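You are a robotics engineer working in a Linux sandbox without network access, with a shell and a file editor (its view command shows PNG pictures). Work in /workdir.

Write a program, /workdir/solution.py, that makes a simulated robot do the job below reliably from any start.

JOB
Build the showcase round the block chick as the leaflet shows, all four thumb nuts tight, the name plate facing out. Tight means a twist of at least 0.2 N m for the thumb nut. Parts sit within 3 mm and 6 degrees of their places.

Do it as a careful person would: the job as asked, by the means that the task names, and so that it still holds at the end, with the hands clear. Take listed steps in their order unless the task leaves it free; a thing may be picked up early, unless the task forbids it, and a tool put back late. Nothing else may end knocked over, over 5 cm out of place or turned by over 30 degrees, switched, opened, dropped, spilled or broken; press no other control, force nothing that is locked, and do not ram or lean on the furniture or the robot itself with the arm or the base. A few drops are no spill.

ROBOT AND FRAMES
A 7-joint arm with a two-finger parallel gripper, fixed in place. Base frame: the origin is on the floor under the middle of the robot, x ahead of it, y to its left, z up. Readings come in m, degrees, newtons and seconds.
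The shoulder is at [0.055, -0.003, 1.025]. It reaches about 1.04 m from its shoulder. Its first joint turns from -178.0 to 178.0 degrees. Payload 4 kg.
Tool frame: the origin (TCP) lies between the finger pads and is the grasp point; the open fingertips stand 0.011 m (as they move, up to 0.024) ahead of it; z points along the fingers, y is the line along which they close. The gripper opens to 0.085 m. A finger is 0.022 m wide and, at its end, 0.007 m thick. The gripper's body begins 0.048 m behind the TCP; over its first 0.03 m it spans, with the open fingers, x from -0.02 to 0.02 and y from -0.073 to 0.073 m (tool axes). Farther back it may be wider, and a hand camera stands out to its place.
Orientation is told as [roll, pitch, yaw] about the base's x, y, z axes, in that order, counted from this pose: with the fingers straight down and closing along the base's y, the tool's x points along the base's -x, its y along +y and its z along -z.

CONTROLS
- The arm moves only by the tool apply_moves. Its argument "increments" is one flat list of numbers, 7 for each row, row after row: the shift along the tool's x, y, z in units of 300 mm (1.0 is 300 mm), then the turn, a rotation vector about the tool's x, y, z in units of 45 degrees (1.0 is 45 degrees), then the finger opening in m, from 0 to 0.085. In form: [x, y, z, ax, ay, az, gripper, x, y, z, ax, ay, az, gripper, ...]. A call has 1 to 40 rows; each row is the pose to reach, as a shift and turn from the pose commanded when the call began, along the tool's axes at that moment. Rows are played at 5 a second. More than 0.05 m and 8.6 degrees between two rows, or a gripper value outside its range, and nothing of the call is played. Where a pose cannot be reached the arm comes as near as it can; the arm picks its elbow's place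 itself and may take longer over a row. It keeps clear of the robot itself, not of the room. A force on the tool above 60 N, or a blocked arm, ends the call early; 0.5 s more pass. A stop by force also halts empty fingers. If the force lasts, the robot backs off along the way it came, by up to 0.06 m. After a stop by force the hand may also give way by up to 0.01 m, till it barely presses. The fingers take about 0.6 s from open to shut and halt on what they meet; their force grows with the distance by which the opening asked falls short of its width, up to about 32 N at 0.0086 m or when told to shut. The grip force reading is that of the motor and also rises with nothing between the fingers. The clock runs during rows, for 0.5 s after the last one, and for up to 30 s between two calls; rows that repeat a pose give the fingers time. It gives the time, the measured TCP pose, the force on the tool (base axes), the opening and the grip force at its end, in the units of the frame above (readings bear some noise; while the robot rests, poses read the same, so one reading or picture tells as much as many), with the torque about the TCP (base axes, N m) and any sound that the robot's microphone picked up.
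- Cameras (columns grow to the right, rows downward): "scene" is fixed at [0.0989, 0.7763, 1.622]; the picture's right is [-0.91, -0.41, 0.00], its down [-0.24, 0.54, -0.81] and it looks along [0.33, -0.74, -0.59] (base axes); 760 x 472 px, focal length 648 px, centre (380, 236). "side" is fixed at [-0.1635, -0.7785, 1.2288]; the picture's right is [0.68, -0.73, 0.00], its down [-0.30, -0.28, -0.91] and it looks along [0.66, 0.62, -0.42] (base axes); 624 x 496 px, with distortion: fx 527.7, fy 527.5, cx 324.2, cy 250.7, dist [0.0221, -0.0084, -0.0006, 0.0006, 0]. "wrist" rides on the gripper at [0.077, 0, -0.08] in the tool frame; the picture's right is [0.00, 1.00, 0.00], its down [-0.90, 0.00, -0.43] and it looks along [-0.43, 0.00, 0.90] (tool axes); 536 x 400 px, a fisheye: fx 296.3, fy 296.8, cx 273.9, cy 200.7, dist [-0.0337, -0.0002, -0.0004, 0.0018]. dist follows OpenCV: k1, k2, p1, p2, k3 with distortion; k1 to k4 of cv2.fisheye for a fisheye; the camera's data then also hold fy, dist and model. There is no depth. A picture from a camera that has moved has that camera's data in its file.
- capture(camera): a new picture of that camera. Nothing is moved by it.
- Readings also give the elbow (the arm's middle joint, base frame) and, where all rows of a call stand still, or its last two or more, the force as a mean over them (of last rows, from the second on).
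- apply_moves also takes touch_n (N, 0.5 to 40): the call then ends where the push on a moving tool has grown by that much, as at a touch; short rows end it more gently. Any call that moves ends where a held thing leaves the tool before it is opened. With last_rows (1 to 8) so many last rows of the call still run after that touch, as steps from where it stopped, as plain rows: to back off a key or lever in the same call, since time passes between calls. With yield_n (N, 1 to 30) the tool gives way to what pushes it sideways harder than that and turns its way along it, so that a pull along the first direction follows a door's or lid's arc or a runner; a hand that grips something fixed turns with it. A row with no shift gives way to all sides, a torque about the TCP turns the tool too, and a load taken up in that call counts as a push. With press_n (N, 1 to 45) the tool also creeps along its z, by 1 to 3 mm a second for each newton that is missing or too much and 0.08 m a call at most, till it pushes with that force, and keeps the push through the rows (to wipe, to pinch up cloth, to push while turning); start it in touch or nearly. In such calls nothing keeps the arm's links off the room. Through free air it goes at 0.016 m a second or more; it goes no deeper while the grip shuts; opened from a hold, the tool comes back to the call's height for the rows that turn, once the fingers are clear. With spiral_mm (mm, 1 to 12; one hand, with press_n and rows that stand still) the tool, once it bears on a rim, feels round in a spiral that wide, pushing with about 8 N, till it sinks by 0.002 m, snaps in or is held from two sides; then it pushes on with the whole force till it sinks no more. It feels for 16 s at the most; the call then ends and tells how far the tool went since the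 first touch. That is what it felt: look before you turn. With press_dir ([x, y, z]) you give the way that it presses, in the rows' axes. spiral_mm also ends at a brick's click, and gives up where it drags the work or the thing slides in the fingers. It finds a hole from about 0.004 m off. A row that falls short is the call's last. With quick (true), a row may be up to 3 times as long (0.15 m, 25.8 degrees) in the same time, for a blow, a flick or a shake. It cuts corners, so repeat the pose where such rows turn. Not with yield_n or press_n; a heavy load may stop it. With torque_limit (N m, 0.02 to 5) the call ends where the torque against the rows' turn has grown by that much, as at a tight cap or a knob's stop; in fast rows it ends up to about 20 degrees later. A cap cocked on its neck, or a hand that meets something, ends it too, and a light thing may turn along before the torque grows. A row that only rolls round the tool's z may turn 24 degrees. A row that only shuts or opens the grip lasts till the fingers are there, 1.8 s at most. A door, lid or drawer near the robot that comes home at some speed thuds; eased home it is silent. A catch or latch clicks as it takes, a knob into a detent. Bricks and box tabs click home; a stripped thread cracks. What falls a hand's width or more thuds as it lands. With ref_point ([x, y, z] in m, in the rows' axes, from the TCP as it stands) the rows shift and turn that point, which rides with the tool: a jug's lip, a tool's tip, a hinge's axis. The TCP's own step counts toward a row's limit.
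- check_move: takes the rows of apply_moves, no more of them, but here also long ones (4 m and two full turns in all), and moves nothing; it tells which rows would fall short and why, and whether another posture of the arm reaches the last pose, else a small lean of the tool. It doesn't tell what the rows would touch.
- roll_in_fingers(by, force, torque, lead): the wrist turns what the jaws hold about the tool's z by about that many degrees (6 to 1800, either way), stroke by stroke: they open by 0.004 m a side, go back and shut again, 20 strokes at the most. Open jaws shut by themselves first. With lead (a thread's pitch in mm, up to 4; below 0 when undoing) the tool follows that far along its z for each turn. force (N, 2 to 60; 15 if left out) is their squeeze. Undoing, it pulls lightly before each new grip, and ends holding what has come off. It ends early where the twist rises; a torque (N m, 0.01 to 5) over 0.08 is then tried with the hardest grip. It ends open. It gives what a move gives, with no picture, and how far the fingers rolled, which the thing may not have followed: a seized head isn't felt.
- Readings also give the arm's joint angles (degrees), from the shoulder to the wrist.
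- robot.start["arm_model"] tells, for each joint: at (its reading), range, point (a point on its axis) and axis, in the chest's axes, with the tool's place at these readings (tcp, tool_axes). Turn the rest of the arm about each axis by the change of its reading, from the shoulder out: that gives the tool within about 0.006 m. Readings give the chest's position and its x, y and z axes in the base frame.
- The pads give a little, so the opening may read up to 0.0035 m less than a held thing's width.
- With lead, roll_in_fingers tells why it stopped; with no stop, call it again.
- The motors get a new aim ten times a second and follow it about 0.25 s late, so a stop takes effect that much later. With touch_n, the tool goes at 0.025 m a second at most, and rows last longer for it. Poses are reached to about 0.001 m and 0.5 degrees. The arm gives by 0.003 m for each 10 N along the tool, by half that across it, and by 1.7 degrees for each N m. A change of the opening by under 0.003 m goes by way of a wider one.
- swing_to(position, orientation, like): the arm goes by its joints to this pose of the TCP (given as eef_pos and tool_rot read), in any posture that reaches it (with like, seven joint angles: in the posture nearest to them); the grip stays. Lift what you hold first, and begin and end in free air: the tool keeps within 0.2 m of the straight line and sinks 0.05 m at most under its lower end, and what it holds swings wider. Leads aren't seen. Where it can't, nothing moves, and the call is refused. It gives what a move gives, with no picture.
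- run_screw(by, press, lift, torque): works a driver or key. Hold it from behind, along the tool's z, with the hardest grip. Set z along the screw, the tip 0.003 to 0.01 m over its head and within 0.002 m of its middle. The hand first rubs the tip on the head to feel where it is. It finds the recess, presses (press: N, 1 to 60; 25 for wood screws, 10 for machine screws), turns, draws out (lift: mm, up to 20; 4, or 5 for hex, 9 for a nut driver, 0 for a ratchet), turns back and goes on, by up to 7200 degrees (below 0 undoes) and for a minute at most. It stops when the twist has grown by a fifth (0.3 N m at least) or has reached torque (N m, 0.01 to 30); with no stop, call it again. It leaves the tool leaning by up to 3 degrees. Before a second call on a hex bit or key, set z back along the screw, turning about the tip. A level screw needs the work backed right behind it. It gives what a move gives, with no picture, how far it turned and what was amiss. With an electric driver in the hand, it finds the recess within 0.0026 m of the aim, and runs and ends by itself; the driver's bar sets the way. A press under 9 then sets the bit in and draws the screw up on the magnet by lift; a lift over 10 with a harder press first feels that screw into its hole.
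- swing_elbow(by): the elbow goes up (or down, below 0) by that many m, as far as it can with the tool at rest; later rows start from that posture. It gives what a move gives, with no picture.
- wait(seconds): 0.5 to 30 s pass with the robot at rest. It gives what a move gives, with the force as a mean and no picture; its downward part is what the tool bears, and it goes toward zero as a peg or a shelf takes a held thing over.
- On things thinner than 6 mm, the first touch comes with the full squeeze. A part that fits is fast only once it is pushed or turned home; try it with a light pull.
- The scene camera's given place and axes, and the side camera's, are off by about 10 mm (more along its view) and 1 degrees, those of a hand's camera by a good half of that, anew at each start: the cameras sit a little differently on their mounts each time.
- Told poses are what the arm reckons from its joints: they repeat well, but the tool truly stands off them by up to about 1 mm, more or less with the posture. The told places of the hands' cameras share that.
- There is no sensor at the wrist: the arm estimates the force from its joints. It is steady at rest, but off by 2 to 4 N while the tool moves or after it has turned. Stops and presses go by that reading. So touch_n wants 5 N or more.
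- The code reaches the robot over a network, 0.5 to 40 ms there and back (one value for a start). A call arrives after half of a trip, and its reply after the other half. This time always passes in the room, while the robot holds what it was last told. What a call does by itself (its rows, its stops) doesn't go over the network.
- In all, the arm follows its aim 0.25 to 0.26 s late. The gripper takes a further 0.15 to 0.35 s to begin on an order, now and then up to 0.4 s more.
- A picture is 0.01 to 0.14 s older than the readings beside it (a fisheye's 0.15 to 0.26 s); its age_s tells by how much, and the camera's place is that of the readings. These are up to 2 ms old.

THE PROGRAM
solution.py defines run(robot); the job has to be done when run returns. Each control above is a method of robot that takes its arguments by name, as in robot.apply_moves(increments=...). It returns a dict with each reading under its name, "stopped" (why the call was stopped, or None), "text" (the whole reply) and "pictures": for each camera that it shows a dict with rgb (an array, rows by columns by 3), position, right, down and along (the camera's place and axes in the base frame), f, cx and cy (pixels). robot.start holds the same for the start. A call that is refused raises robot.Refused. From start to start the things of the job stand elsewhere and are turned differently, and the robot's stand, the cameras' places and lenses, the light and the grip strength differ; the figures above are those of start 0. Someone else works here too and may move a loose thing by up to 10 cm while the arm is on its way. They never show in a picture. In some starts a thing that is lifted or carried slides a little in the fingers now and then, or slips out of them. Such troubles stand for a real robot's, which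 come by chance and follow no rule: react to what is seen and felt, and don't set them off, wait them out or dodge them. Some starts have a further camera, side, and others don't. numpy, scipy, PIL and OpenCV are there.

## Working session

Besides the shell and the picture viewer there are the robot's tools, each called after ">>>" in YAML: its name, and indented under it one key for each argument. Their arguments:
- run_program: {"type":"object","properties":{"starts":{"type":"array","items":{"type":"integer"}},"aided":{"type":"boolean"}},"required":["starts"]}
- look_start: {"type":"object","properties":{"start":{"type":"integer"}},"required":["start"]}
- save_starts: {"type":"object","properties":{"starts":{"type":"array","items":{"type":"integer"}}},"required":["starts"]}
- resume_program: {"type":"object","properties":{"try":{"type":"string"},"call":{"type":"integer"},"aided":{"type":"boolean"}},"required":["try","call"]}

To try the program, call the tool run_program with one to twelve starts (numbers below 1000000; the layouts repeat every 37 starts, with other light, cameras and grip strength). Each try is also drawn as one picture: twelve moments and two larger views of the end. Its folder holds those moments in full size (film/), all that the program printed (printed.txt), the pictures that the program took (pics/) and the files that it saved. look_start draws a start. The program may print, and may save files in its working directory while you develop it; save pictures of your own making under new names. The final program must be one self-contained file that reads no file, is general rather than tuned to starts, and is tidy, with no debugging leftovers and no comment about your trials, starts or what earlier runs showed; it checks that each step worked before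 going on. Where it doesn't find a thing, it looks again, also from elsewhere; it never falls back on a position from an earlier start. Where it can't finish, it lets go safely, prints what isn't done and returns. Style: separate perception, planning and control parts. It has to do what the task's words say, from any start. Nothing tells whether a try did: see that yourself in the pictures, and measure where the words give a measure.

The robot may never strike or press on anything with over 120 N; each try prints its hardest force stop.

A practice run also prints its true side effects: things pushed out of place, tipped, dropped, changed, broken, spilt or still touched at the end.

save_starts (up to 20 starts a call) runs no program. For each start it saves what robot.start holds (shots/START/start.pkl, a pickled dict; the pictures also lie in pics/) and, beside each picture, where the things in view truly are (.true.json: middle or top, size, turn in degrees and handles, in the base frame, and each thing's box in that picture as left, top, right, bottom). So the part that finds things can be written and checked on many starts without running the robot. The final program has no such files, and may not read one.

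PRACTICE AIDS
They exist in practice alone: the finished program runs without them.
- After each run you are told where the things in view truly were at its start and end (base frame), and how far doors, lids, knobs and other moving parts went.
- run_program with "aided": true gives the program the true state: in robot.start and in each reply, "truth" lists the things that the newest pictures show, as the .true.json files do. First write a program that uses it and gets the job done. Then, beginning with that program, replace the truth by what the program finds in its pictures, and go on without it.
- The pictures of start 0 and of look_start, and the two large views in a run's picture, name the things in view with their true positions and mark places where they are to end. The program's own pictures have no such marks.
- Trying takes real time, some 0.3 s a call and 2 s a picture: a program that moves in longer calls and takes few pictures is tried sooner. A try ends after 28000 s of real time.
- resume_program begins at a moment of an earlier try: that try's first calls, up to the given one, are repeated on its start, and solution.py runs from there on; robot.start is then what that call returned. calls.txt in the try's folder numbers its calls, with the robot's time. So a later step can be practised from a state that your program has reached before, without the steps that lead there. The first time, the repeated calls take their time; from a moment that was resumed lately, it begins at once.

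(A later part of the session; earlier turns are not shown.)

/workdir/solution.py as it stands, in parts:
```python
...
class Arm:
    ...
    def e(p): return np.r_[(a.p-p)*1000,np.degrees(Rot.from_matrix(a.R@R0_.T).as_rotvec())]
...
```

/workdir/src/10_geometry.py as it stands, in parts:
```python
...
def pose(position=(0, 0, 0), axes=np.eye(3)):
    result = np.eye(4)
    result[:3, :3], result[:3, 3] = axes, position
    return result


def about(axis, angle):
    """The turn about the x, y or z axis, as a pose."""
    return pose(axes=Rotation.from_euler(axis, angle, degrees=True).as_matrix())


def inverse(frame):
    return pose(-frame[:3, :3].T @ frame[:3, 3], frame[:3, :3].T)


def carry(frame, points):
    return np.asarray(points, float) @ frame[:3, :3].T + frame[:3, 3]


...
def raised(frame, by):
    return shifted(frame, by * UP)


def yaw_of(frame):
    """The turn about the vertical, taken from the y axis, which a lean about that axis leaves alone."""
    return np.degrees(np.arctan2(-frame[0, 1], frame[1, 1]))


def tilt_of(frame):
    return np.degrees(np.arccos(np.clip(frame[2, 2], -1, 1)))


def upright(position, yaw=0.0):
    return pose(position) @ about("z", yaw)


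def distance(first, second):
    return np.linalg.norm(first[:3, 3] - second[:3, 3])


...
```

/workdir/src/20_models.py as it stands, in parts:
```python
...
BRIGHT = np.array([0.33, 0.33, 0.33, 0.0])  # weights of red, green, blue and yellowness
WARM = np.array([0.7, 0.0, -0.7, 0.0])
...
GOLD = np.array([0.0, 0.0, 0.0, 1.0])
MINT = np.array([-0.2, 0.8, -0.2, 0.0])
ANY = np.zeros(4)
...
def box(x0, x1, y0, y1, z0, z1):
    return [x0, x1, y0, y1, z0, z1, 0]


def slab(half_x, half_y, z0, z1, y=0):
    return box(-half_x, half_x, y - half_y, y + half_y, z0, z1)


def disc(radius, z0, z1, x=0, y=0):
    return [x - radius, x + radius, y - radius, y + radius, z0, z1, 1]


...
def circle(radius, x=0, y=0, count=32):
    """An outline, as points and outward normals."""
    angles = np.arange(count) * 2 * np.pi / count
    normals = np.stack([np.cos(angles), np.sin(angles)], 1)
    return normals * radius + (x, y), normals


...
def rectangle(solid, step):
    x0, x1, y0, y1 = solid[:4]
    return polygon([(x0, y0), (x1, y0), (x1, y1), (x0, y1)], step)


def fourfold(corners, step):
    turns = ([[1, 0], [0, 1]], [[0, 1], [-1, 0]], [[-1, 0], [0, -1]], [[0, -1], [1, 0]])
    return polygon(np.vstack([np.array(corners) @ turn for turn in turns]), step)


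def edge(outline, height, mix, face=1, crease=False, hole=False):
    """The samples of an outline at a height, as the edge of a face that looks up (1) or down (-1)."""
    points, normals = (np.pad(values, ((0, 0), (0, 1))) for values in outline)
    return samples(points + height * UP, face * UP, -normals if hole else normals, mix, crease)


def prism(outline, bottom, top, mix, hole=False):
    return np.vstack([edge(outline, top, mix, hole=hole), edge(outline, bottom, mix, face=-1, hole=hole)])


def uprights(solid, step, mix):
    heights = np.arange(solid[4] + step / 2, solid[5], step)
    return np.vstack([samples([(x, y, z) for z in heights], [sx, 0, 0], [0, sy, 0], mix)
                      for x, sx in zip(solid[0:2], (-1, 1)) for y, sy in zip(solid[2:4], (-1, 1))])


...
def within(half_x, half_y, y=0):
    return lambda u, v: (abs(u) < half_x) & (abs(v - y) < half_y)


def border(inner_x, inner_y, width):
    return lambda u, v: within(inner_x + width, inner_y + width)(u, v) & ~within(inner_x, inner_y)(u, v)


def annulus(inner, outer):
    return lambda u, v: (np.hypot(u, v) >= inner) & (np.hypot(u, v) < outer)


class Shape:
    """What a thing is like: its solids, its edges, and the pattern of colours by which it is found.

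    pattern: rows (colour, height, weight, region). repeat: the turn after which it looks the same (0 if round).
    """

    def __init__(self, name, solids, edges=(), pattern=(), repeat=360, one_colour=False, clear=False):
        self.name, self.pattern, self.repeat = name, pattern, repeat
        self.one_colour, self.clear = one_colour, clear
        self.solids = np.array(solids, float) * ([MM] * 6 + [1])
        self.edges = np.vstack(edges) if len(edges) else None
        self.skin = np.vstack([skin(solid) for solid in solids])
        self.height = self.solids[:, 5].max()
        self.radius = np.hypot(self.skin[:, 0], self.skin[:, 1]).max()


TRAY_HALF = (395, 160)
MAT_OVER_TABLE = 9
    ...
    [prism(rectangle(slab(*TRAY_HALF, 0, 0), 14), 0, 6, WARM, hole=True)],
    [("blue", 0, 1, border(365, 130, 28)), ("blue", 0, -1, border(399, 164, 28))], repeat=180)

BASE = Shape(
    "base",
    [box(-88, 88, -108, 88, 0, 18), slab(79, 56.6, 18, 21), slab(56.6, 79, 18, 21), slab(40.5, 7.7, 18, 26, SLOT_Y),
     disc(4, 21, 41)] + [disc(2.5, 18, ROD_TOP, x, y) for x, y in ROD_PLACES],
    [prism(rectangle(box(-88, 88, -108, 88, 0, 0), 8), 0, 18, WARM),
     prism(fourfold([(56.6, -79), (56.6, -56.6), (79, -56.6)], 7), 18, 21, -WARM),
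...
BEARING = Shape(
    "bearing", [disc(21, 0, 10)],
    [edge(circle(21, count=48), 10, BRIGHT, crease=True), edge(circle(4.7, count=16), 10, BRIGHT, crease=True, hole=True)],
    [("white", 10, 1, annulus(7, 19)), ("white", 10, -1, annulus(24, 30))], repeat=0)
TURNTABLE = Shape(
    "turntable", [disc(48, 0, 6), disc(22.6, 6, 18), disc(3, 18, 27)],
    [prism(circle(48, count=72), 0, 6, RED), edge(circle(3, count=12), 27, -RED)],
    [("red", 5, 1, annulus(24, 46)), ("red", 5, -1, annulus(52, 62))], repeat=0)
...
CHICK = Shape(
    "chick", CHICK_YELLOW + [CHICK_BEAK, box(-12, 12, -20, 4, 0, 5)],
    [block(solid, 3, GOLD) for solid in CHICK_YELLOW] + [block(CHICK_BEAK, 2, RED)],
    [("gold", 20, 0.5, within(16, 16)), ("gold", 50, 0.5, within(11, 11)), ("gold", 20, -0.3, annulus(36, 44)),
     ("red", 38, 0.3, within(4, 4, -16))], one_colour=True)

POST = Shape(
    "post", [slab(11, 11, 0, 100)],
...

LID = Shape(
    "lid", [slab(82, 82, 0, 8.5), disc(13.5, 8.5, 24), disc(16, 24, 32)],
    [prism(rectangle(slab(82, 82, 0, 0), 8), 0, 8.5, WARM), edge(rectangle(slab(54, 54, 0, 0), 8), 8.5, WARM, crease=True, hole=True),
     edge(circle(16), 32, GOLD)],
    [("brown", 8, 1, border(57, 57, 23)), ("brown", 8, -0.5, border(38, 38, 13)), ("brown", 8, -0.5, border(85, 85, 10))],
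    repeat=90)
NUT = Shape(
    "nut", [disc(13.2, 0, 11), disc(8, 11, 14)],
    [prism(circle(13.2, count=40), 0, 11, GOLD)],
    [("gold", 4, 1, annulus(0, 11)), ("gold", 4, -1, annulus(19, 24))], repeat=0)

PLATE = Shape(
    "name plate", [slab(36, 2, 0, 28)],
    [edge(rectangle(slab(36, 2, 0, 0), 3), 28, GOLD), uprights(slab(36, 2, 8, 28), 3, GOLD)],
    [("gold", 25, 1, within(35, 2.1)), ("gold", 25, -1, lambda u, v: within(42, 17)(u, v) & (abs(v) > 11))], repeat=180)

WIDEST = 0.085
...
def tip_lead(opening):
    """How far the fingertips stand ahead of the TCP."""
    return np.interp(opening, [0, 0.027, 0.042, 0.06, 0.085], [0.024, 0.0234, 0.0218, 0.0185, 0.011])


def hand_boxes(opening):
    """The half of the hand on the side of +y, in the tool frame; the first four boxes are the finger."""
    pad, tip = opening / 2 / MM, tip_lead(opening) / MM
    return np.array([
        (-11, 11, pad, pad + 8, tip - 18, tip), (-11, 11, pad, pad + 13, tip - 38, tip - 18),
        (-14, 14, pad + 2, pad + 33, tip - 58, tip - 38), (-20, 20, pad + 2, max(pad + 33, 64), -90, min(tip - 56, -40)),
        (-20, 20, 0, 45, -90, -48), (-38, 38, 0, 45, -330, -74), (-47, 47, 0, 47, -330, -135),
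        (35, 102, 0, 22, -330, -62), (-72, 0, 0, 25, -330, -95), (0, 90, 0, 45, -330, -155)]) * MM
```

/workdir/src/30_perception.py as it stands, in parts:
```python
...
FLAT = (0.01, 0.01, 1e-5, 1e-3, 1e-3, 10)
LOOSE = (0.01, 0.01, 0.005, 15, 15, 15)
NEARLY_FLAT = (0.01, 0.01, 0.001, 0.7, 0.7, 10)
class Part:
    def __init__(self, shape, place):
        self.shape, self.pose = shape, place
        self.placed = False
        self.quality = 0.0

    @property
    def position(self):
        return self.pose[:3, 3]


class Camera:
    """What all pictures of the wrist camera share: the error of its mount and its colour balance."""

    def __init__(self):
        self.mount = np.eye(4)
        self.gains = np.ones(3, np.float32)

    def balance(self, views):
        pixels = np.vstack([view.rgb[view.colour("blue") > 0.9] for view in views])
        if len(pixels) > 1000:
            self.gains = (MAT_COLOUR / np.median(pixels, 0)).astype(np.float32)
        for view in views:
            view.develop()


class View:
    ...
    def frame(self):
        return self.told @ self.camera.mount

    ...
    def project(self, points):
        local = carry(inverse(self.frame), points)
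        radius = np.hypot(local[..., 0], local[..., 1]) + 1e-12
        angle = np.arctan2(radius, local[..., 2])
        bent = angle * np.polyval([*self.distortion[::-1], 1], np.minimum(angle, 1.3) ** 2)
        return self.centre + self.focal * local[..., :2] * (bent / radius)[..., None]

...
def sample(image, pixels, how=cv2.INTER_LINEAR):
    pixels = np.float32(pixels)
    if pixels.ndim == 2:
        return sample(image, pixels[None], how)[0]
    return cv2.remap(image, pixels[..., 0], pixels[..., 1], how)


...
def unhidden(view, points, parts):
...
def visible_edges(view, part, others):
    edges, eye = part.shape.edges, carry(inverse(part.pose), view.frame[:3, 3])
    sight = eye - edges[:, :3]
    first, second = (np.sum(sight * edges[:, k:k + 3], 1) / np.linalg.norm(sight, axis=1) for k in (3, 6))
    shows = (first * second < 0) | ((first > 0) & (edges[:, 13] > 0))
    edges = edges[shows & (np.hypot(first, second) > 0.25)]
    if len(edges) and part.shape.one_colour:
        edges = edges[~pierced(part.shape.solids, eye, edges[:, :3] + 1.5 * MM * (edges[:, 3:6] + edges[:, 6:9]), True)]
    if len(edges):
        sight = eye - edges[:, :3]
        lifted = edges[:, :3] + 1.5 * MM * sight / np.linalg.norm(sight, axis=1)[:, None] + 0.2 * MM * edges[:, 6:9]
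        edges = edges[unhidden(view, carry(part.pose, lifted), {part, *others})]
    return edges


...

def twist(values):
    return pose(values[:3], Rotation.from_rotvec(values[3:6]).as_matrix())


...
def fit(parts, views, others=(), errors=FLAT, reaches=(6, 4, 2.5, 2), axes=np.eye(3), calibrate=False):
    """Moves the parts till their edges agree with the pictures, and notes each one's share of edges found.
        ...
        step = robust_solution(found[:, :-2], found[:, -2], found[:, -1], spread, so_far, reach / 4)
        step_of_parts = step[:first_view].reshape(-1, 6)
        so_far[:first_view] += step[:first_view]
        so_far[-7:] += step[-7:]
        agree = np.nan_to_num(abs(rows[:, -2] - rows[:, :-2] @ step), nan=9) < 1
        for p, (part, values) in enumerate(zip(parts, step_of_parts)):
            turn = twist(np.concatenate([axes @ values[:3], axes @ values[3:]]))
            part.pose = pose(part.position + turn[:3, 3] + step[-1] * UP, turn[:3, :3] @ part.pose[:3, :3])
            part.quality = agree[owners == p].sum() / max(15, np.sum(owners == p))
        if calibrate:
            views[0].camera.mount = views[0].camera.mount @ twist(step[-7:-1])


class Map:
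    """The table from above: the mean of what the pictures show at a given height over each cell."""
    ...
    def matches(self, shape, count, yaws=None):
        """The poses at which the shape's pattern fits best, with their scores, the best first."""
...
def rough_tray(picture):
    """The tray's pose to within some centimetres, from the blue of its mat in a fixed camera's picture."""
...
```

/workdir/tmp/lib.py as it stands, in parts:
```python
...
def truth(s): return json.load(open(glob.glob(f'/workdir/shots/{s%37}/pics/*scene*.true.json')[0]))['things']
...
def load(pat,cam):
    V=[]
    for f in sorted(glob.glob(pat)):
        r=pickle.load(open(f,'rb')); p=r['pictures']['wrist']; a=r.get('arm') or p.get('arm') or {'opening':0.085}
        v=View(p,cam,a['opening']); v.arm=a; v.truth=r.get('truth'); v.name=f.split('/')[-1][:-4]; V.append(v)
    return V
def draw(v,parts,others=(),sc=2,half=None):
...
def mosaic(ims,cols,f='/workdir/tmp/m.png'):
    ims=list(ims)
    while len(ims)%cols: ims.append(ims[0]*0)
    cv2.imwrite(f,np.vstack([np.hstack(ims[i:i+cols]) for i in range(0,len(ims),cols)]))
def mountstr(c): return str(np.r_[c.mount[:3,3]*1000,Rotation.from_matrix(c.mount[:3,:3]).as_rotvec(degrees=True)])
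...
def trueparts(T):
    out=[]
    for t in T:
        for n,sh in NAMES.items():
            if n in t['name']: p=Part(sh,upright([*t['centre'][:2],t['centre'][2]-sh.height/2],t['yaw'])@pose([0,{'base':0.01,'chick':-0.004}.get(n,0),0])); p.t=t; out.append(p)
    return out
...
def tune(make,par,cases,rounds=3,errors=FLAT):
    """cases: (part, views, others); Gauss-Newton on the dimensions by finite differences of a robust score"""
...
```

```bash
cd /workdir; python3 - <<'E'
s=open('src/20_models.py').read()
s=s.replace('''    pattern: rows (colour, height, weight, region). repeat: the turn after which it looks the same (0 if round).
    """

    def __init__(self, name, solids, edges=(), pattern=(), repeat=360, one_colour=False, clear=False):
        self.name, self.pattern, self.repeat = name, pattern, repeat
''','''    pattern: rows (colour, height, weight, region). repeat: the turn after which it looks the same (0 if round).
    close_edges show only in the hand. agreement: the least share of its edges that a true find has.
    """

    def __init__(self, name, solids, edges=(), pattern=(), repeat=360, close_edges=(), agreement=0.55,
                 one_colour=False, clear=False):
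        self.name, self.pattern, self.repeat, self.agreement = name, pattern, repeat, agreement
''').replace('''        self.edges = np.vstack(edges) if len(edges) else None
''','''        self.edges = np.vstack([np.zeros((0, 14)), *edges])
        self.held_edges = np.vstack([self.edges, *close_edges])
''')
a=s.index('TRAY_HALF = '); b=s.index('    [("blue", 0, 1')
s=s[:a]+'''TRAY_HALF = (390, 161)
MAT_OVER_TABLE = 9
TRAY = Shape(
    "tray",
    [slab(394, 2, -3, 6, y) for y in (-163, 163)] + [box(x - 2, x + 2, -165, 165, -3, 6) for x in (-392, 392)],
    [prism(rectangle(slab(*TRAY_HALF, 0, 0), 14), 0, 6, WARM, hole=True)],
'''+s[b:]
s=s.replace('border(365, 130, 28)','border(360, 130, 28)').replace('border(399, 164, 28))], repeat=180)','border(394, 165, 28))], repeat=180, agreement=0.4)')
a=s.index('POST = Shape'); b=s.index('LID = Shape')
s=s[:a]+'''ROD_TIP = Shape("rod tip", [disc(2.5, -10, 0)], [edge(circle(2.5, count=32), 0, BRIGHT)], repeat=0)

POST = Shape(
    "post", [slab(11, 11, 0, 100)],
    [edge(fourfold([(3.7, -10.2), (10.2, -10.2), (10.2, -3.7), (5.8, -3.7), (5.8, 3.7)], 2), 100, BRIGHT, crease=True),
     edge(rectangle(slab(3.2, 3.2, 0, 0), 2.5), 100, BRIGHT, crease=True, hole=True)],
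    [("white", 100, 1, lambda u, v: within(11, 11)(u, v) & (np.minimum(abs(u), abs(v)) > 3)),
     ("white", 100, -1, border(14, 14, 6))], repeat=90,
    close_edges=[uprights(slab(11, 11, 0, 60), 6, ANY), edge(fourfold([(4, -11), (11, -11), (11, -4)], 1.4), 0, ANY, face=-1)])

PANE_ENDS = np.array([(x, y) for x in (-61.5, 61.5) for y in np.linspace(-0.8, 0.8, 5)]), np.repeat([(-1, 0), (1, 0)], 5, 0)
PANE = Shape(
    "pane", [slab(61.5, 2, 0, 95)],
    [edge(rectangle(slab(61.5, 2.2, 0, 0), 5), 95, MINT, crease=True), edge(PANE_ENDS, 95, MINT, crease=True)],
    [("mint", 95, 1, within(60, 2.1)), ("mint", 95, -1, border(63, 5, 5))], repeat=180, clear=True,
    close_edges=[edge(PANE_ENDS, 0, ANY, face=-1)])

'''+s[b:]
s=s.replace('''    [prism(circle(13.2, count=40), 0, 11, GOLD)],
    [("gold", 4, 1, annulus(0, 11)), ("gold", 4, -1, annulus(19, 24))], repeat=0)''','''    [edge(circle(13.8, count=56), 11.5, GOLD), edge(circle(12, count=24), 0, GOLD, face=-1)],
    [("gold", 4, 1, annulus(0, 11)), ("gold", 4, -1, annulus(19, 24))], repeat=0, agreement=0.45)''')
s=s.replace('''    [edge(rectangle(slab(36, 2, 0, 0), 3), 28, GOLD), uprights(slab(36, 2, 8, 28), 3, GOLD)],''','''    [edge(rectangle(slab(36, 2.3, 0, 0), 3), 27.5, GOLD), uprights(slab(36, 2.3, 8, 28), 2, GOLD)],''')
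s=s.replace('''(abs(v) > 11))], repeat=180)
''','''(abs(v) > 11))], repeat=180,
    close_edges=[edge(rectangle(slab(34, 2.3, 0, 0), 3), 0, GOLD, face=-1)])

HOLDERS = {POST: Shape("stud", [disc(3, 0, 16)]), PANE: Shape("rack", [slab(43, 6.5, 0, 15)], clear=True),
           PLATE: Shape("rack", [slab(26, 6, 0, 6)], clear=True)}
''')
s=s.replace('''("red", 38, 0.3, within(4, 4, -16))], one_colour=True)''','''("red", 38, 0.3, within(4, 4, -16))], one_colour=True, agreement=0.5)''')
open('src/20_models.py','w').write(s)
s=open('src/30_perception.py').read()
s=s.replace("        self.placed = False\n","        self.placed = self.held = False\n")
s=s.replace("    edges, eye = part.shape.edges, carry(inverse(part.pose), view.frame[:3, 3])\n","    edges = part.shape.held_edges if part.held else part.shape.edges\n    eye = carry(inverse(part.pose), view.frame[:3, 3])\n")
s=s.replace('''        self.quality = 0.0
''','''        self.quality, self.edges_seen = 0.0, 0
''').replace('''            part.quality = agree[owners == p].sum() / max(15, np.sum(owners == p))
''','''            part.edges_seen = np.sum(owners == p)
            part.quality = agree[owners == p].sum() / max(12, part.edges_seen)
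''').replace('''        return self.pose[:3, 3]


class Camera''','''        return self.pose[:3, 3]

    @property
    def middle(self):
        return carry(self.pose, self.shape.height / 2 * UP)

    @property
    def recognised(self):
        return self.quality >= self.shape.agreement


class Camera''')
open('src/30_perception.py','w').write(s)
E
cat > src/35_scene.py <<'E'


class Scene:
    """What is known of the table: the tray, its holders and the parts."""

    KIT = ((BASE, 1), (LID, 1), (TURNTABLE, 1), (POST, 4), (PANE, 4), (BEARING, 1), (CHICK, 1), (PLATE, 1), (NUT, 4))

    def __init__(self, tray):
        self.tray = Part(TRAY, tray)
        self.camera = Camera()
        self.calibrated = False
        self.parts, self.holders = [], []

    @property
    def base(self):
        return self.all(BASE)[0]

    @property
    def things(self):
        return [self.tray, *self.holders, *self.parts]

    def all(self, shape):
        return [part for part in self.parts if part.shape is shape]

    def missing(self):
        return [shape for shape, count in self.KIT if len(self.all(shape)) < count]

    def outside(self, points):
        """How far the points lie outside the mat (below 0: inside)."""
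        local = carry(inverse(self.tray.pose), points)[..., :2]
        return np.max(abs(local) - np.array(TRAY_HALF) * MM, -1)

    def ground(self, points):
        return self.tray.position[2] - MAT_OVER_TABLE * MM * (self.outside(points) > 2 * MM)

    def chart(self, views, cell=0.002):
        return Map(views, self.tray.pose, np.array(TRAY_HALF) * MM + 0.14, cell)

    def calibrate(self, views):
        """Finds the tray, and the camera's mount and the mat's height from the big flat parts."""
        self.camera.balance(views)
        chart = Map(views, self.tray.pose, (0.62, 0.38), 0.004)
        self.tray.pose = chart.matches(TRAY, 1, np.arange(-15, 15.1, 1.5))[0][1]
        lid, turntable, base = (Part(shape, chart.matches(shape, 1)[0][1]) for shape in (LID, TURNTABLE, BASE))
        fit([lid, turntable, base], views, reaches=(12, 9, 6, 4, 3, 2), calibrate=True)
        self.tray.pose = pose([*self.tray.position[:2], lid.position[2]], self.tray.pose[:3, :3])
        fit([self.tray], views, [lid, turntable, base])
        self.calibrated = self.tray.recognised and sum(part.recognised for part in (lid, turntable, base)) >= 2

    def take_stock(self, views):
        """Finds the parts that are still missing."""
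        coarse, fine = self.chart(views, 0.004), self.chart(views)
        for shape, count in self.KIT:
            if len(self.all(shape)) < count:
                self.parts += self.find(shape, count - len(self.all(shape)), coarse if shape.radius > 0.07 else fine)

    def recalibrate(self, views):
        level = [part for part in self.parts if part.shape not in (NUT, CHICK, PLATE) and self.lies_flat(part)]
        before = level[0].position[2]
        fit(level, views, self.things, reaches=(3, 2, 2), calibrate=True)
        self.tray.pose = raised(self.tray.pose, level[0].position[2] - before)
        for part in self.parts:
            part.pose = self.settle(part.shape, [part.pose], views, part).pose

    def add_holders(self):
        self.holders = [Part(HOLDERS[part.shape], part.pose) for part in self.parts if part.shape in HOLDERS]

    def lies_flat(self, part):
        return tilt_of(part.pose) < 0.3 and abs(part.position[2] - self.tray.position[2]) < 0.5 * MM

    def find(self, shape, count, chart, but=None):
        """Up to count parts of this shape that are not among the known ones; but is the one being sought anew."""
        found = []
        for score, place in chart.matches(shape, count + 7):
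            if len(found) == count or score < 0.12:
                break
            known = [part for part in self.parts + found if part is not but]
            if any(self.overlap(Part(shape, place), other) for other in known):
                continue
            turns = (0, 90, 180, 270) if shape in (BASE, CHICK) else (0, 22, 45, 67) if shape is POST else (0,)
            part = self.settle(shape, [place @ about("z", turn) for turn in turns], chart.views, but)
            if part.recognised and not any(self.overlap(part, other) for other in known):
                found.append(part)
        return found

    @staticmethod
    def overlap(part, other):
        """Whether a find is only another sight of a known part."""
        if other.held:
            return False
        local = carry(inverse(other.pose), part.middle)
        bounds = other.shape.solids[:, :4]
        inside = np.all((local[:2] > bounds[:, ::2].min(0) - 5 * MM) & (local[:2] < bounds[:, 1::2].max(0) + 5 * MM))
        return inside and (other.shape is part.shape or other.shape is not BASE or part.shape is not BASE)

    def settle(self, shape, starts, views, but=None):
        """The best fit from these starts: standing on the ground, or tipped where that agrees better."""
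        others = [thing for thing in self.things if thing is not but]

        def tried(place, errors, reaches):
            part = Part(shape, place)
            fit([part], views, others, errors, reaches)
            return part

        def best(parts):
            return max(parts, key=lambda part: part.quality)

        views = [view for view in views if sample(view.free, view.project(Part(shape, starts[0]).middle[None]))[0] > 0.5
                 or shape.radius > 0.07] or views
        flat = best(tried(upright([*place[:2, 3], self.ground(place[:3, 3])], yaw_of(place)), FLAT, (6, 4, 2.5, 2))
                    for place in starts)
        if len(views) < 2 or shape in HOLDERS:
            return flat
        if shape in (BASE, LID):
            tipped = tried(flat.pose, NEARLY_FLAT, (4, 3, 2))
            return tipped if tilt_of(tipped.pose) > 0.5 and tipped.quality > flat.quality + 0.02 else flat
        if flat.quality > shape.agreement + 0.2 and abs(self.outside(flat.position)) > shape.radius + 5 * MM:
            return flat
        middle = pose(shape.height / 2 * UP)
        tips = [np.eye(4)] + [about(axis, angle) for axis in "xy" for angle in (-30, 30)]
        starts = [place @ middle @ tip @ inverse(middle) for place in [flat.pose, *starts] for tip in tips]
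        rough = sorted((tried(place, LOOSE, (8, 5, 3)) for place in starts), key=lambda part: -part.quality)
        tipped = best(tried(part.pose, LOOSE, (4, 2.5, 2, 2)) for part in rough[:3])
        return tipped if tilt_of(tipped.pose) > 5 and tipped.quality > flat.quality + 0.05 else flat

    def confirm(self, part, view):
        """Fits a loose part to a new picture; False if it isn't where it was."""
        trial = Part(part.shape, part.pose)
        fit([trial], [view], [thing for thing in self.things if thing is not part], reaches=(8, 5, 3, 2, 2))
        if not trial.recognised or distance(trial.pose, part.pose) > 6 * MM:
            return False
        part.pose = trial.pose
        return True

    def move_base(self, place):
        change = place @ inverse(self.base.pose)
        for part in self.parts:
            if part.placed or part.shape is BASE:
                part.pose = change @ part.pose

    def confirm_base(self, view):
        """Fits the base, and what stands on it, to a new picture; False if it isn't where it was."""
        trial = Part(BASE, self.base.pose)
        fit([trial], [view], [thing for thing in self.things if thing is not self.base], (3e-3, 3e-3, 1e-5, 1e-3, 1e-3, 2))
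        if not trial.recognised:
            return False
        self.move_base(trial.pose)
        for part in self.parts:
            if part.placed and part.shape in (TURNTABLE, POST, LID):
                self.nudge(part, view)
        return True

    def nudge(self, part, view):
        """Lets a part whose place is nearly known follow a picture, if that shows it well."""
        trial = Part(part.shape, part.pose)
        fit([trial], [view], [thing for thing in self.things if thing is not part], (5e-4, 5e-4, 1e-5, 1e-3, 1e-3, 1), (3, 2, 2))
        if trial.recognised:
            part.pose = trial.pose

    def see_in_hand(self, part, view, tool):
        """Fits a held part, which may have slid or turned between the pads; False if it can't be made out."""
        others = [thing for thing in self.things if thing is not part]
        trials = []
        for errors, reaches, start in (((5e-4, 2e-4, 3e-4, 0.2, 0.3, 0.5), (3, 2, 2), part.pose),
                                       *(((4e-3, 2e-4, 4e-3, 0.5, 5, 1), (12, 8, 5, 3, 2, 2), raised(part.pose, -drop))
                                         for drop in (0, 4 * MM, 9 * MM))):
            trials.append(Part(part.shape, start))
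            trials[-1].held = True
            fit(trials[-1:], [view], others, errors, reaches, tool[:3, :3])
        slid = max(trials[1:], key=lambda trial: trial.quality)
        best = slid if slid.quality > trials[0].quality + 0.15 else trials[0]
        if best.quality > 0.4:
            part.pose = best.pose
        return best.quality > 0.4
E
cat > tmp/t7.py <<'E'
exec(open('tmp/lib.py').read())
def survey(s,pat=None):
    sc=Scene(rough_tray(start(s)['pictures']['scene'])); V=load(pat or f'runs/008_start{s}/v*.pkl',sc.camera)
    t0=time.process_time(); sc.calibrate(V); m0=mountstr(sc.camera); sc.take_stock(V); t1=time.process_time(); sc.recalibrate(V); sc.add_holders()
    print(s,sc.calibrated,'missing',[m.name for m in sc.missing()],m0,mountstr(sc.camera),'z %.1f'%(sc.tray.position[2]*1000),'tq %.2f'%sc.tray.quality,round(t1-t0,1),round(time.process_time()-t1,1))
    TP=trueparts(truth(s)); o=''
    for p in sc.parts:
        t=min((q for q in TP if q.shape is p.shape),key=lambda q:np.linalg.norm(q.middle-p.middle)); e=(p.middle-t.middle)*1000
        if np.linalg.norm(e)>25: o+=f' | {p.shape.name[:4]} ? {carry(inverse(sc.tray.pose),p.position)*1000} t{tilt_of(p.pose):.0f} q{p.quality:.2f}'; continue
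        rep=p.shape.repeat; dy=(yaw_of(p.pose)-t.t['yaw']+rep/2)%rep-rep/2 if rep else 0
        o+=f' | {p.shape.name[:4]} {e[0]:.1f} {e[1]:.1f}'+(f' z{e[2]:.1f}' if abs(e[2])>1.5 else '')+(f' y{dy:.0f}' if abs(dy)>1 else '')+(f' t{tilt_of(p.pose):.1f}/{t.t["tilt"]}' if t.t['tilt'] or tilt_of(p.pose)>0.3 else '')+f' q{p.quality:.2f}'
    print('   ',o); return sc,V
if __name__=='__main__':
    S={}
    for s in (2,8,13,14,15,29,30,35): S[s]=survey(s)[0]
E
OMP_NUM_THREADS=1 python3 tmp/t7.py
```

```text
2 True missing [] [ 5.92 -7.89 12.17 -0.2   0.24 -0.  ] [ 5.98 -8.27 13.51 -0.13  0.23  0.01] z 749.2 tq 0.54 11.5 3.1
     | base -1.0 0.7 q0.92 | lid -0.7 0.7 q0.94 | turn -1.0 0.4 q0.89 | post -0.9 1.0 q0.80 | post -0.7 0.9 q0.86 | post -1.2 1.1 q0.85 | post -0.6 1.0 q0.81 | pane -0.8 1.0 q0.92 | pane -1.4 1.0 q0.85 | pane -0.8 0.4 q0.96 | pane -1.0 0.6 q0.94 | bear -1.0 1.1 q0.93 | chic -0.5 0.8 q0.82 | name -0.3 0.3 q0.88 | nut ? [ 244.88 -177.61   -9.  ] t0 q0.88 | nut 0.2 -1.0 z2.1 t24.0/32 q0.75 | nut ? [ 101.75 -143.23    2.98] t12 q0.93 | nut -1.5 1.5 q0.98
8 True missing [] [ 3.36 -3.47  5.7  -0.19  0.2  -0.36] [ 3.56 -3.8   6.73 -0.15  0.18 -0.4 ] z 749.4 tq 0.51 12.1 3.1
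     | base -0.2 0.2 q0.93 | lid 0.6 0.8 t0.5/0 q0.98 | turn -0.1 0.8 q0.93 | post -0.1 0.3 q0.86 | post -0.8 0.6 q0.84 | post -0.8 1.1 q0.88 | post -0.2 -0.1 q0.87 | pane -0.5 0.4 q0.93 | pane -0.2 -0.1 q0.95 | pane -0.4 0.0 q0.91 | pane -0.6 0.2 q0.94 | bear -0.3 0.5 q0.98 | chic -0.6 0.7 y-1 q0.76 | name 1.1 1.0 q0.89 | nut -0.9 0.4 t27.5/32 q0.83 | nut ? [-230.4  -182.61   -9.  ] t0 q0.91 | nut -0.6 0.2 q0.94 | nut ? [ -96.92 -182.81   -9.  ] t0 q0.94
13 True missing [] [-4.22  2.54 -1.38 -0.15 -0.1   0.06] [-3.61  2.82 -0.48 -0.06 -0.18  0.03] z 748.7 tq 0.69 13.2 4.3
     | base 0.3 -1.2 q0.91 | lid 0.3 -1.5 t0.6/0 q0.91 | turn 0.5 -1.4 q0.94 | post 0.5 -0.9 q0.87 | post -0.0 -1.2 q0.86 | post 0.2 -1.3 q0.85 | post 0.6 -0.8 q0.79 | pane 0.3 -1.6 q0.86 | pane 0.0 -1.2 q0.89 | pane 0.9 -1.2 q0.90 | pane 1.2 -1.5 q0.99 | bear -0.3 -1.4 q0.95 | chic 1.1 -0.8 q0.68 | name 0.8 -1.1 q0.91 | nut ? [133.91 -54.49   0.  ] t0 q0.99 | nut ? [ 118.97 -151.02    0.  ] t0 q0.94 | nut -0.5 -0.2 q0.94 | nut -0.1 -0.6 q0.83
14 True missing [] [-0.81 -7.4   6.9  -0.69  0.18  0.32] [-0.28 -6.9   8.5  -0.49  0.12  0.25] z 749.0 tq 0.80 11.0 2.3
     | base -1.8 0.3 t0.7/1 q0.78 | lid -1.0 0.3 q0.94 | turn -2.1 0.9 q0.92 | post -1.8 -0.4 q0.86 | post -2.2 0.4 q0.86 | post -1.8 -0.8 q0.86 | post -1.6 0.3 q0.76 | pane -2.0 -0.2 q0.95 | pane -2.0 0.1 q0.97 | pane -2.0 -1.2 q0.92 | pane -1.5 -0.9 q0.96 | bear -1.8 0.0 q0.99 | chic -1.7 0.5 q0.79 | name -1.1 -0.3 q0.93 | nut -1.2 0.7 z-1.5 t16.0/30 q0.84 | nut ? [  80.13 -134.02    0.  ] t0 q0.98 | nut ? [ 239.81 -196.13   -9.  ] t0 q0.87 | nut -2.4 0.1 q0.99
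15 True missing [] [-1.95  2.07  3.4  -0.3  -0.23 -0.24] [-1.8   2.35  4.53 -0.21 -0.24 -0.27] z 749.6 tq 0.71 11.8 2.8
     | base 1.1 -0.6 q0.90 | lid 1.8 -0.7 q0.94 | turn 1.9 -1.0 q0.90 | post 0.6 -0.2 q0.88 | post 1.2 -0.7 q0.83 | post 1.1 0.0 q0.83 | post 1.3 -0.6 q0.88 | pane 2.1 -0.2 q0.97 | pane 1.6 -0.6 q1.00 | pane 1.2 -0.3 q0.93 | pane 1.4 -0.7 q0.93 | bear 1.7 -0.7 q0.98 | chic 1.1 -0.4 y-3 t10.9/10 q0.77 | name 2.5 -0.5 q0.94 | nut ? [178.82 -71.43   0.  ] t0 q0.98 | nut 1.0 -0.0 q0.96 | nut ? [ 136.76 -188.     -9.  ] t0 q0.92 | nut 1.3 0.8 q0.97
29 True missing ['post'] [ 2.07  1.52 10.67  0.07  0.46  0.58] [ 2.1   1.16 11.88  0.09  0.45  0.56] z 748.2 tq 0.73 13.4 3.9
     | base 1.2 0.6 q0.92 | lid 0.6 0.6 q0.91 | turn 1.4 -0.7 q0.94 | post 0.6 0.2 q0.81 | post 1.1 0.6 q0.84 | post 0.8 0.1 q0.83 | pane 0.7 0.1 q0.88 | pane 1.0 0.7 q0.93 | pane 0.8 -0.2 q0.92 | pane 1.6 0.2 q0.96 | bear 0.3 0.1 q0.99 | chic 1.1 1.3 z3.8 y-87 t36.3/37 q0.60 | name 1.2 -0.3 q0.92 | nut ? [ 119.33 -176.28   -9.  ] t0 q0.75 | nut 0.6 0.1 q0.96 | nut 0.0 0.6 q0.95 | nut ? [-131.28   29.03    0.  ] t0 q0.95
30 True missing [] [ 0.11  1.55  5.03 -0.25  0.05  0.43] [ 0.02  1.81  5.94 -0.17  0.06  0.42] z 747.9 tq 0.66 11.8 2.8
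     | base 0.1 0.5 q0.90 | lid 0.0 0.1 q0.93 | turn -0.4 -0.6 q0.91 | post 0.0 0.6 q0.83 | post 0.1 0.8 q0.82 | post -0.0 1.1 q0.79 | post 0.3 1.0 q0.76 | pane 0.1 0.2 z-1.6 q0.95 | pane 0.0 0.9 z-1.6 q0.92 | pane -0.5 0.7 z-1.6 q0.87 | pane -0.2 0.8 z-1.6 q0.99 | bear -0.2 0.5 q0.99 | chic -0.3 0.3 q0.72 | name 0.6 -0.3 q0.93 | nut 1.5 0.6 z-4.1 t0.0/30 q0.80 | nut 2.3 1.1 z-4.1 t0.0/33 q0.76 | nut ? [ 165.57 -138.92    0.  ] t0 q0.89 | nut ? [-212.58  -76.39    0.  ] t0 q0.90
35 True missing [] [ 5.44  0.54 -0.24 -0.59 -0.04 -0.28] [ 5.57  0.8  -0.08 -0.55 -0.04 -0.32] z 749.3 tq 0.71 10.6 1.7
     | base 0.1 0.9 q0.91 | lid 0.7 0.0 q0.85 | turn 0.8 -0.8 q0.86 | post -0.5 0.6 q0.86 | post -0.1 1.0 q0.85 | post -0.2 1.1 q0.75 | post -0.7 0.4 q0.87 | pane 0.2 0.7 q0.98 | pane -0.4 0.5 q0.98 | pane 0.2 0.8 q0.95 | pane -0.6 0.5 q0.94 | bear -0.2 0.8 q0.96 | chic 0.4 0.6 y2 q0.75 | name 0.6 0.3 q0.94 | nut 0.0 1.0 q0.96 | nut ? [65.96  2.98  0.  ] t0 q0.99 | nut -1.2 0.5 q0.91 | nut ? [-131.55 -112.11    0.  ] t0 q0.98
```

```bash
cd /workdir; python3 - <<'E'
s=open('src/20_models.py').read()
s=s.replace('''close_edges=(), agreement=0.55,
                 one_colour=False, clear=False):''','''close_edges=(), agreement=0.55,
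                 marks=(), one_colour=False, clear=False):''').replace("self.one_colour, self.clear = one_colour, clear","self.marks, self.one_colour, self.clear = marks, one_colour, clear")
s=s.replace('''one_colour=True, agreement=0.5)''','''agreement=0.5, one_colour=True,
    marks=[("red", (0, -16.5, 43.5)), ("red", (0, -20.5, 38.5))])''').replace('''close_edges show only in the hand. agreement: the least share of its edges that a true find has.
''','''close_edges show only in the hand. agreement: the least share of its edges that a true find has.
    marks: (colour, point) pairs that tell its front from its other sides.
''')
s=s.replace('''def hand_boxes(opening):
    """The half of the hand on the side of +y, in the tool frame; the first four boxes are the finger."""
    pad, tip = opening / 2 / MM, tip_lead(opening) / MM
    return np.array([
        (-11, 11, pad, pad + 8, tip - 18, tip), (-11, 11, pad, pad + 13, tip - 38, tip - 18),
        (-14, 14, pad + 2, pad + 33, tip - 58, tip - 38), (-20, 20, pad + 2, max(pad + 33, 64), -90, min(tip - 56, -40)),''','''def hand_boxes(opening, shut_to=None):
    """The hand's half on the side of +y as it shuts, in the tool frame; the first four boxes are the finger."""
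    shut_to = opening if shut_to is None else shut_to
    inner, pad, tip, root = shut_to / 2 / MM, opening / 2 / MM, tip_lead(shut_to) / MM, tip_lead(opening) / MM
    return np.array([
        (-11, 11, inner, pad + 8, root - 18, tip), (-11, 11, inner, pad + 13, root - 38, tip - 18),
        (-14, 14, inner + 2, pad + 33, root - 58, tip - 38), (-20, 20, inner + 2, max(pad + 33, 64), -90, min(tip - 56, -40)),''')
open('src/20_models.py','w').write(s)
s=open('src/30_perception.py').read()
s=s.replace('''def twist(values):''','''def marks_seen(part, views):
    """How well the part's marks show their colours, from 0 to 1."""
    values = []
    for colour, point in part.shape.marks:
        point = carry(part.pose, np.array([point]) * MM)
        values += [sample(view.colour(colour), view.project(point))[0] for view in views if unhidden(view, point, [part])[0]]
    return sum(values) / (len(values) + 1)


def twist(values):''')
open('src/30_perception.py','w').write(s)
s=open('src/35_scene.py').read()
a=s.index('        def best(parts):'); b=s.index('    def confirm(self')
s=s[:a]+'''        def merit(part):
            return part.quality + 0.4 * marks_seen(part, views)

        middle = pose(shape.height / 2 * UP)
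        views = [view for view in views if shape.radius > 0.07 or unhidden(view, (starts[0] @ middle)[None, :3, 3], [])[0]] or views
        flat = max((tried(upright([*place[:2, 3], self.ground(place[:3, 3])], yaw_of(place)), FLAT, (6, 4, 2.5, 2))
                    for place in starts), key=merit)
        if len(views) < 2 or shape in (*HOLDERS, LID):
            return flat
        if shape is BASE:
            tipped = tried(flat.pose, NEARLY_FLAT, (4, 3, 2))
            return tipped if tilt_of(tipped.pose) > 0.5 and tipped.quality > flat.quality + 0.02 else flat
        if flat.quality > shape.agreement + 0.2 and not self.on_rim(flat):
            return flat
        tips = [np.eye(4)] + [about(axis, angle) for axis in "xy" for angle in (-30, 30)]
        starts = [flat.pose @ about("z", turn) @ middle @ tip @ inverse(middle)
                  for turn in ((0, 90, 180, 270) if shape.repeat else (0,)) for tip in tips]
        rough = sorted((tried(place, LOOSE, (8, 5, 3)) for place in starts), key=merit)
        tipped = max((tried(part.pose, LOOSE, (4, 2.5, 2, 2)) for part in rough[-3:]), key=merit)
        return tipped if tilt_of(tipped.pose) > 5 and merit(tipped) > merit(flat) + 0.04 else flat

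    def on_rim(self, part):
        return abs(self.outside(part.position) - 2 * MM) < part.shape.radius + 2 * MM

'''+s[b:]
s=s.replace('''        for part in self.parts:
            part.pose = self.settle(part.shape, [part.pose], views, part).pose
''','''        for part in self.parts:
            if part not in level:
                part.pose = raised(part.pose, level[0].position[2] - before)
                fit([part], views, self.things, reaches=(3, 2))
''')
open('src/35_scene.py','w').write(s)
E
cat > tmp/t8.py <<'E'
__name__='x'; exec(open('tmp/t7.py').read())
sc,V=survey(29); ch=sc.chart(V)
for score,p in ch.matches(POST,11):
    part=sc.settle(POST,[p@about('z',t) for t in (0,22,45,67)],V); print(round(score,2),carry(inverse(sc.tray.pose),p[:3,3])*1000,round(part.quality,2),part.edges_seen)
C=[(sc.tray,V,sc.parts)]
for s in (2,8): sc2,V2=survey(s); C.append((sc2.tray,V2,sc2.parts))
tune(lambda a,b,h,a2,b2:Shape('t',[slab(1,1,0,1)],[edge(rectangle(slab(a,b,0,0),14),h,WARM,hole=True),edge(rectangle(slab(a2,b2,0,0),14),0,WARM,hole=True,face=-1)]),dict(a=390,b=161,h=6,a2=390,b2=161),C,4)
mosaic([draw(V2[i],[sc2.tray],sc2.parts,sc=1.5) for i in (0,3,4,8)],2)
E
OMP_NUM_THREADS=1 python3 tmp/t8.py | cut -c1-700
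```

```text
29 True missing ['post'] [ 2.07  1.52 10.67  0.07  0.46  0.58] [ 2.1   1.16 11.88  0.09  0.45  0.56] z 748.2 tq 0.73 12.2 0.7
     | base 0.8 0.9 q0.92 | lid 0.8 0.7 q0.91 | turn 1.5 -0.4 q0.94 | post -0.1 0.6 q0.81 | post 0.5 1.1 q0.84 | post 0.3 0.7 q0.83 | pane 0.2 0.6 q0.88 | pane 0.6 1.0 q0.93 | pane 0.1 0.4 q0.92 | pane 0.8 0.9 q0.96 | bear 0.3 0.1 q0.99 | chic 1.2 0.2 z3.4 y-2 t34.6/37 q0.72 | name 1.2 -0.3 q0.94 | nut ? [ 119.34 -176.46   -9.  ] t0 q0.76 | nut 0.5 -0.0 q0.96 | nut 0.0 0.5 q0.95 | nut ? [-131.28   29.03    0.  ] t0 q0.95
0.86 [-170. -111.    0.] 0.83 356
0.85 [-170.  -41.   -0.] 0.85 360
0.82 [-170.   29.    0.] 0.84 306
0.74 [-134.  127.    0.] 0.33 55
0.59 [ 518. -291.    0.] 0.0 169
0.56 [188. 291.   0.] 0.22 60
0.55 [-520. -291.    0.] 0.12 85
0.54 [-190.  273.    0.] 0.4 60
0.53 [-208.  291.    0.] 0.32 60
0.51 [-520. -113.    0.] 0.15 120
0.51 [-520.   99.   -0.] 0.1 82
2 True missing [] [ 5.92 -7.89 12.17 -0.2   0.24 -0.  ] [ 5.98 -8.27 13.51 -0.13  0.23  0.01] z 749.2 tq 0.54 10.9 0.8
     | base -0.9 1.0 q0.92 | lid -0.5 0.2 q0.94 | turn -1.0 0.1 q0.89 | post -0.7 1.4 q0.80 | post -0.5 1.3 q0.86 | post -1.0 1.4 q0.85 | post -0.4 1.3 q0.81 | pane -0.6 1.4 q0.92 | pane -1.0 1.2 q0.85 | pane -0.6 1.0 q0.96 | pane -0.8 1.1 q0.94 | bear -0.9 0.6 q0.93 | chic -0.5 0.8 q0.81 | name -0.3 0.4 q0.89 | nut ? [ 245.07 -177.86   -9.  ] t0 q0.89 | nut 0.8 -1.7 z2.9 t23.9/32 q0.77 | nut ? [ 103.09 -144.65    0.  ] t0 q0.84 | nut -1.5 1.5 q0.95
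8 True missing [] [ 3.36 -3.47  5.7  -0.19  0.2  -0.36] [ 3.44 -3.83  6.61 -0.16  0.2  -0.4 ] z 749.4 tq 0.51 11.2 0.7
     | base -0.3 0.3 q0.93 | lid 0.9 0.5 q0.95 | turn 0.6 -0.2 q0.92 | post -0.3 0.4 q0.86 | post -1.0 0.7 q0.85 | post -0.8 1.1 q0.89 | post -0.5 -0.0 q0.87 | pane -0.9 0.7 q0.92 | pane -0.6 0.4 q0.95 | pane -0.7 0.3 q0.90 | pane -1.0 0.7 q0.94 | bear 0.2 -0.1 q0.98 | chic -0.6 0.7 y-1 q0.76 | name 1.1 1.0 q0.91 | nut -1.0 0.3 t27.6/32 q0.82 | nut ? [-230.26 -182.85   -9.  ] t0 q0.90 | nut -0.6 0.2 q0.94 | nut ? [ -96.93 -182.85   -9.  ] t0 q0.95
start 0.518
0.531 {'a': 391, 'b': 161.25, 'h': 11.75, 'a2': 390.5, 'b2': 161.5}
```

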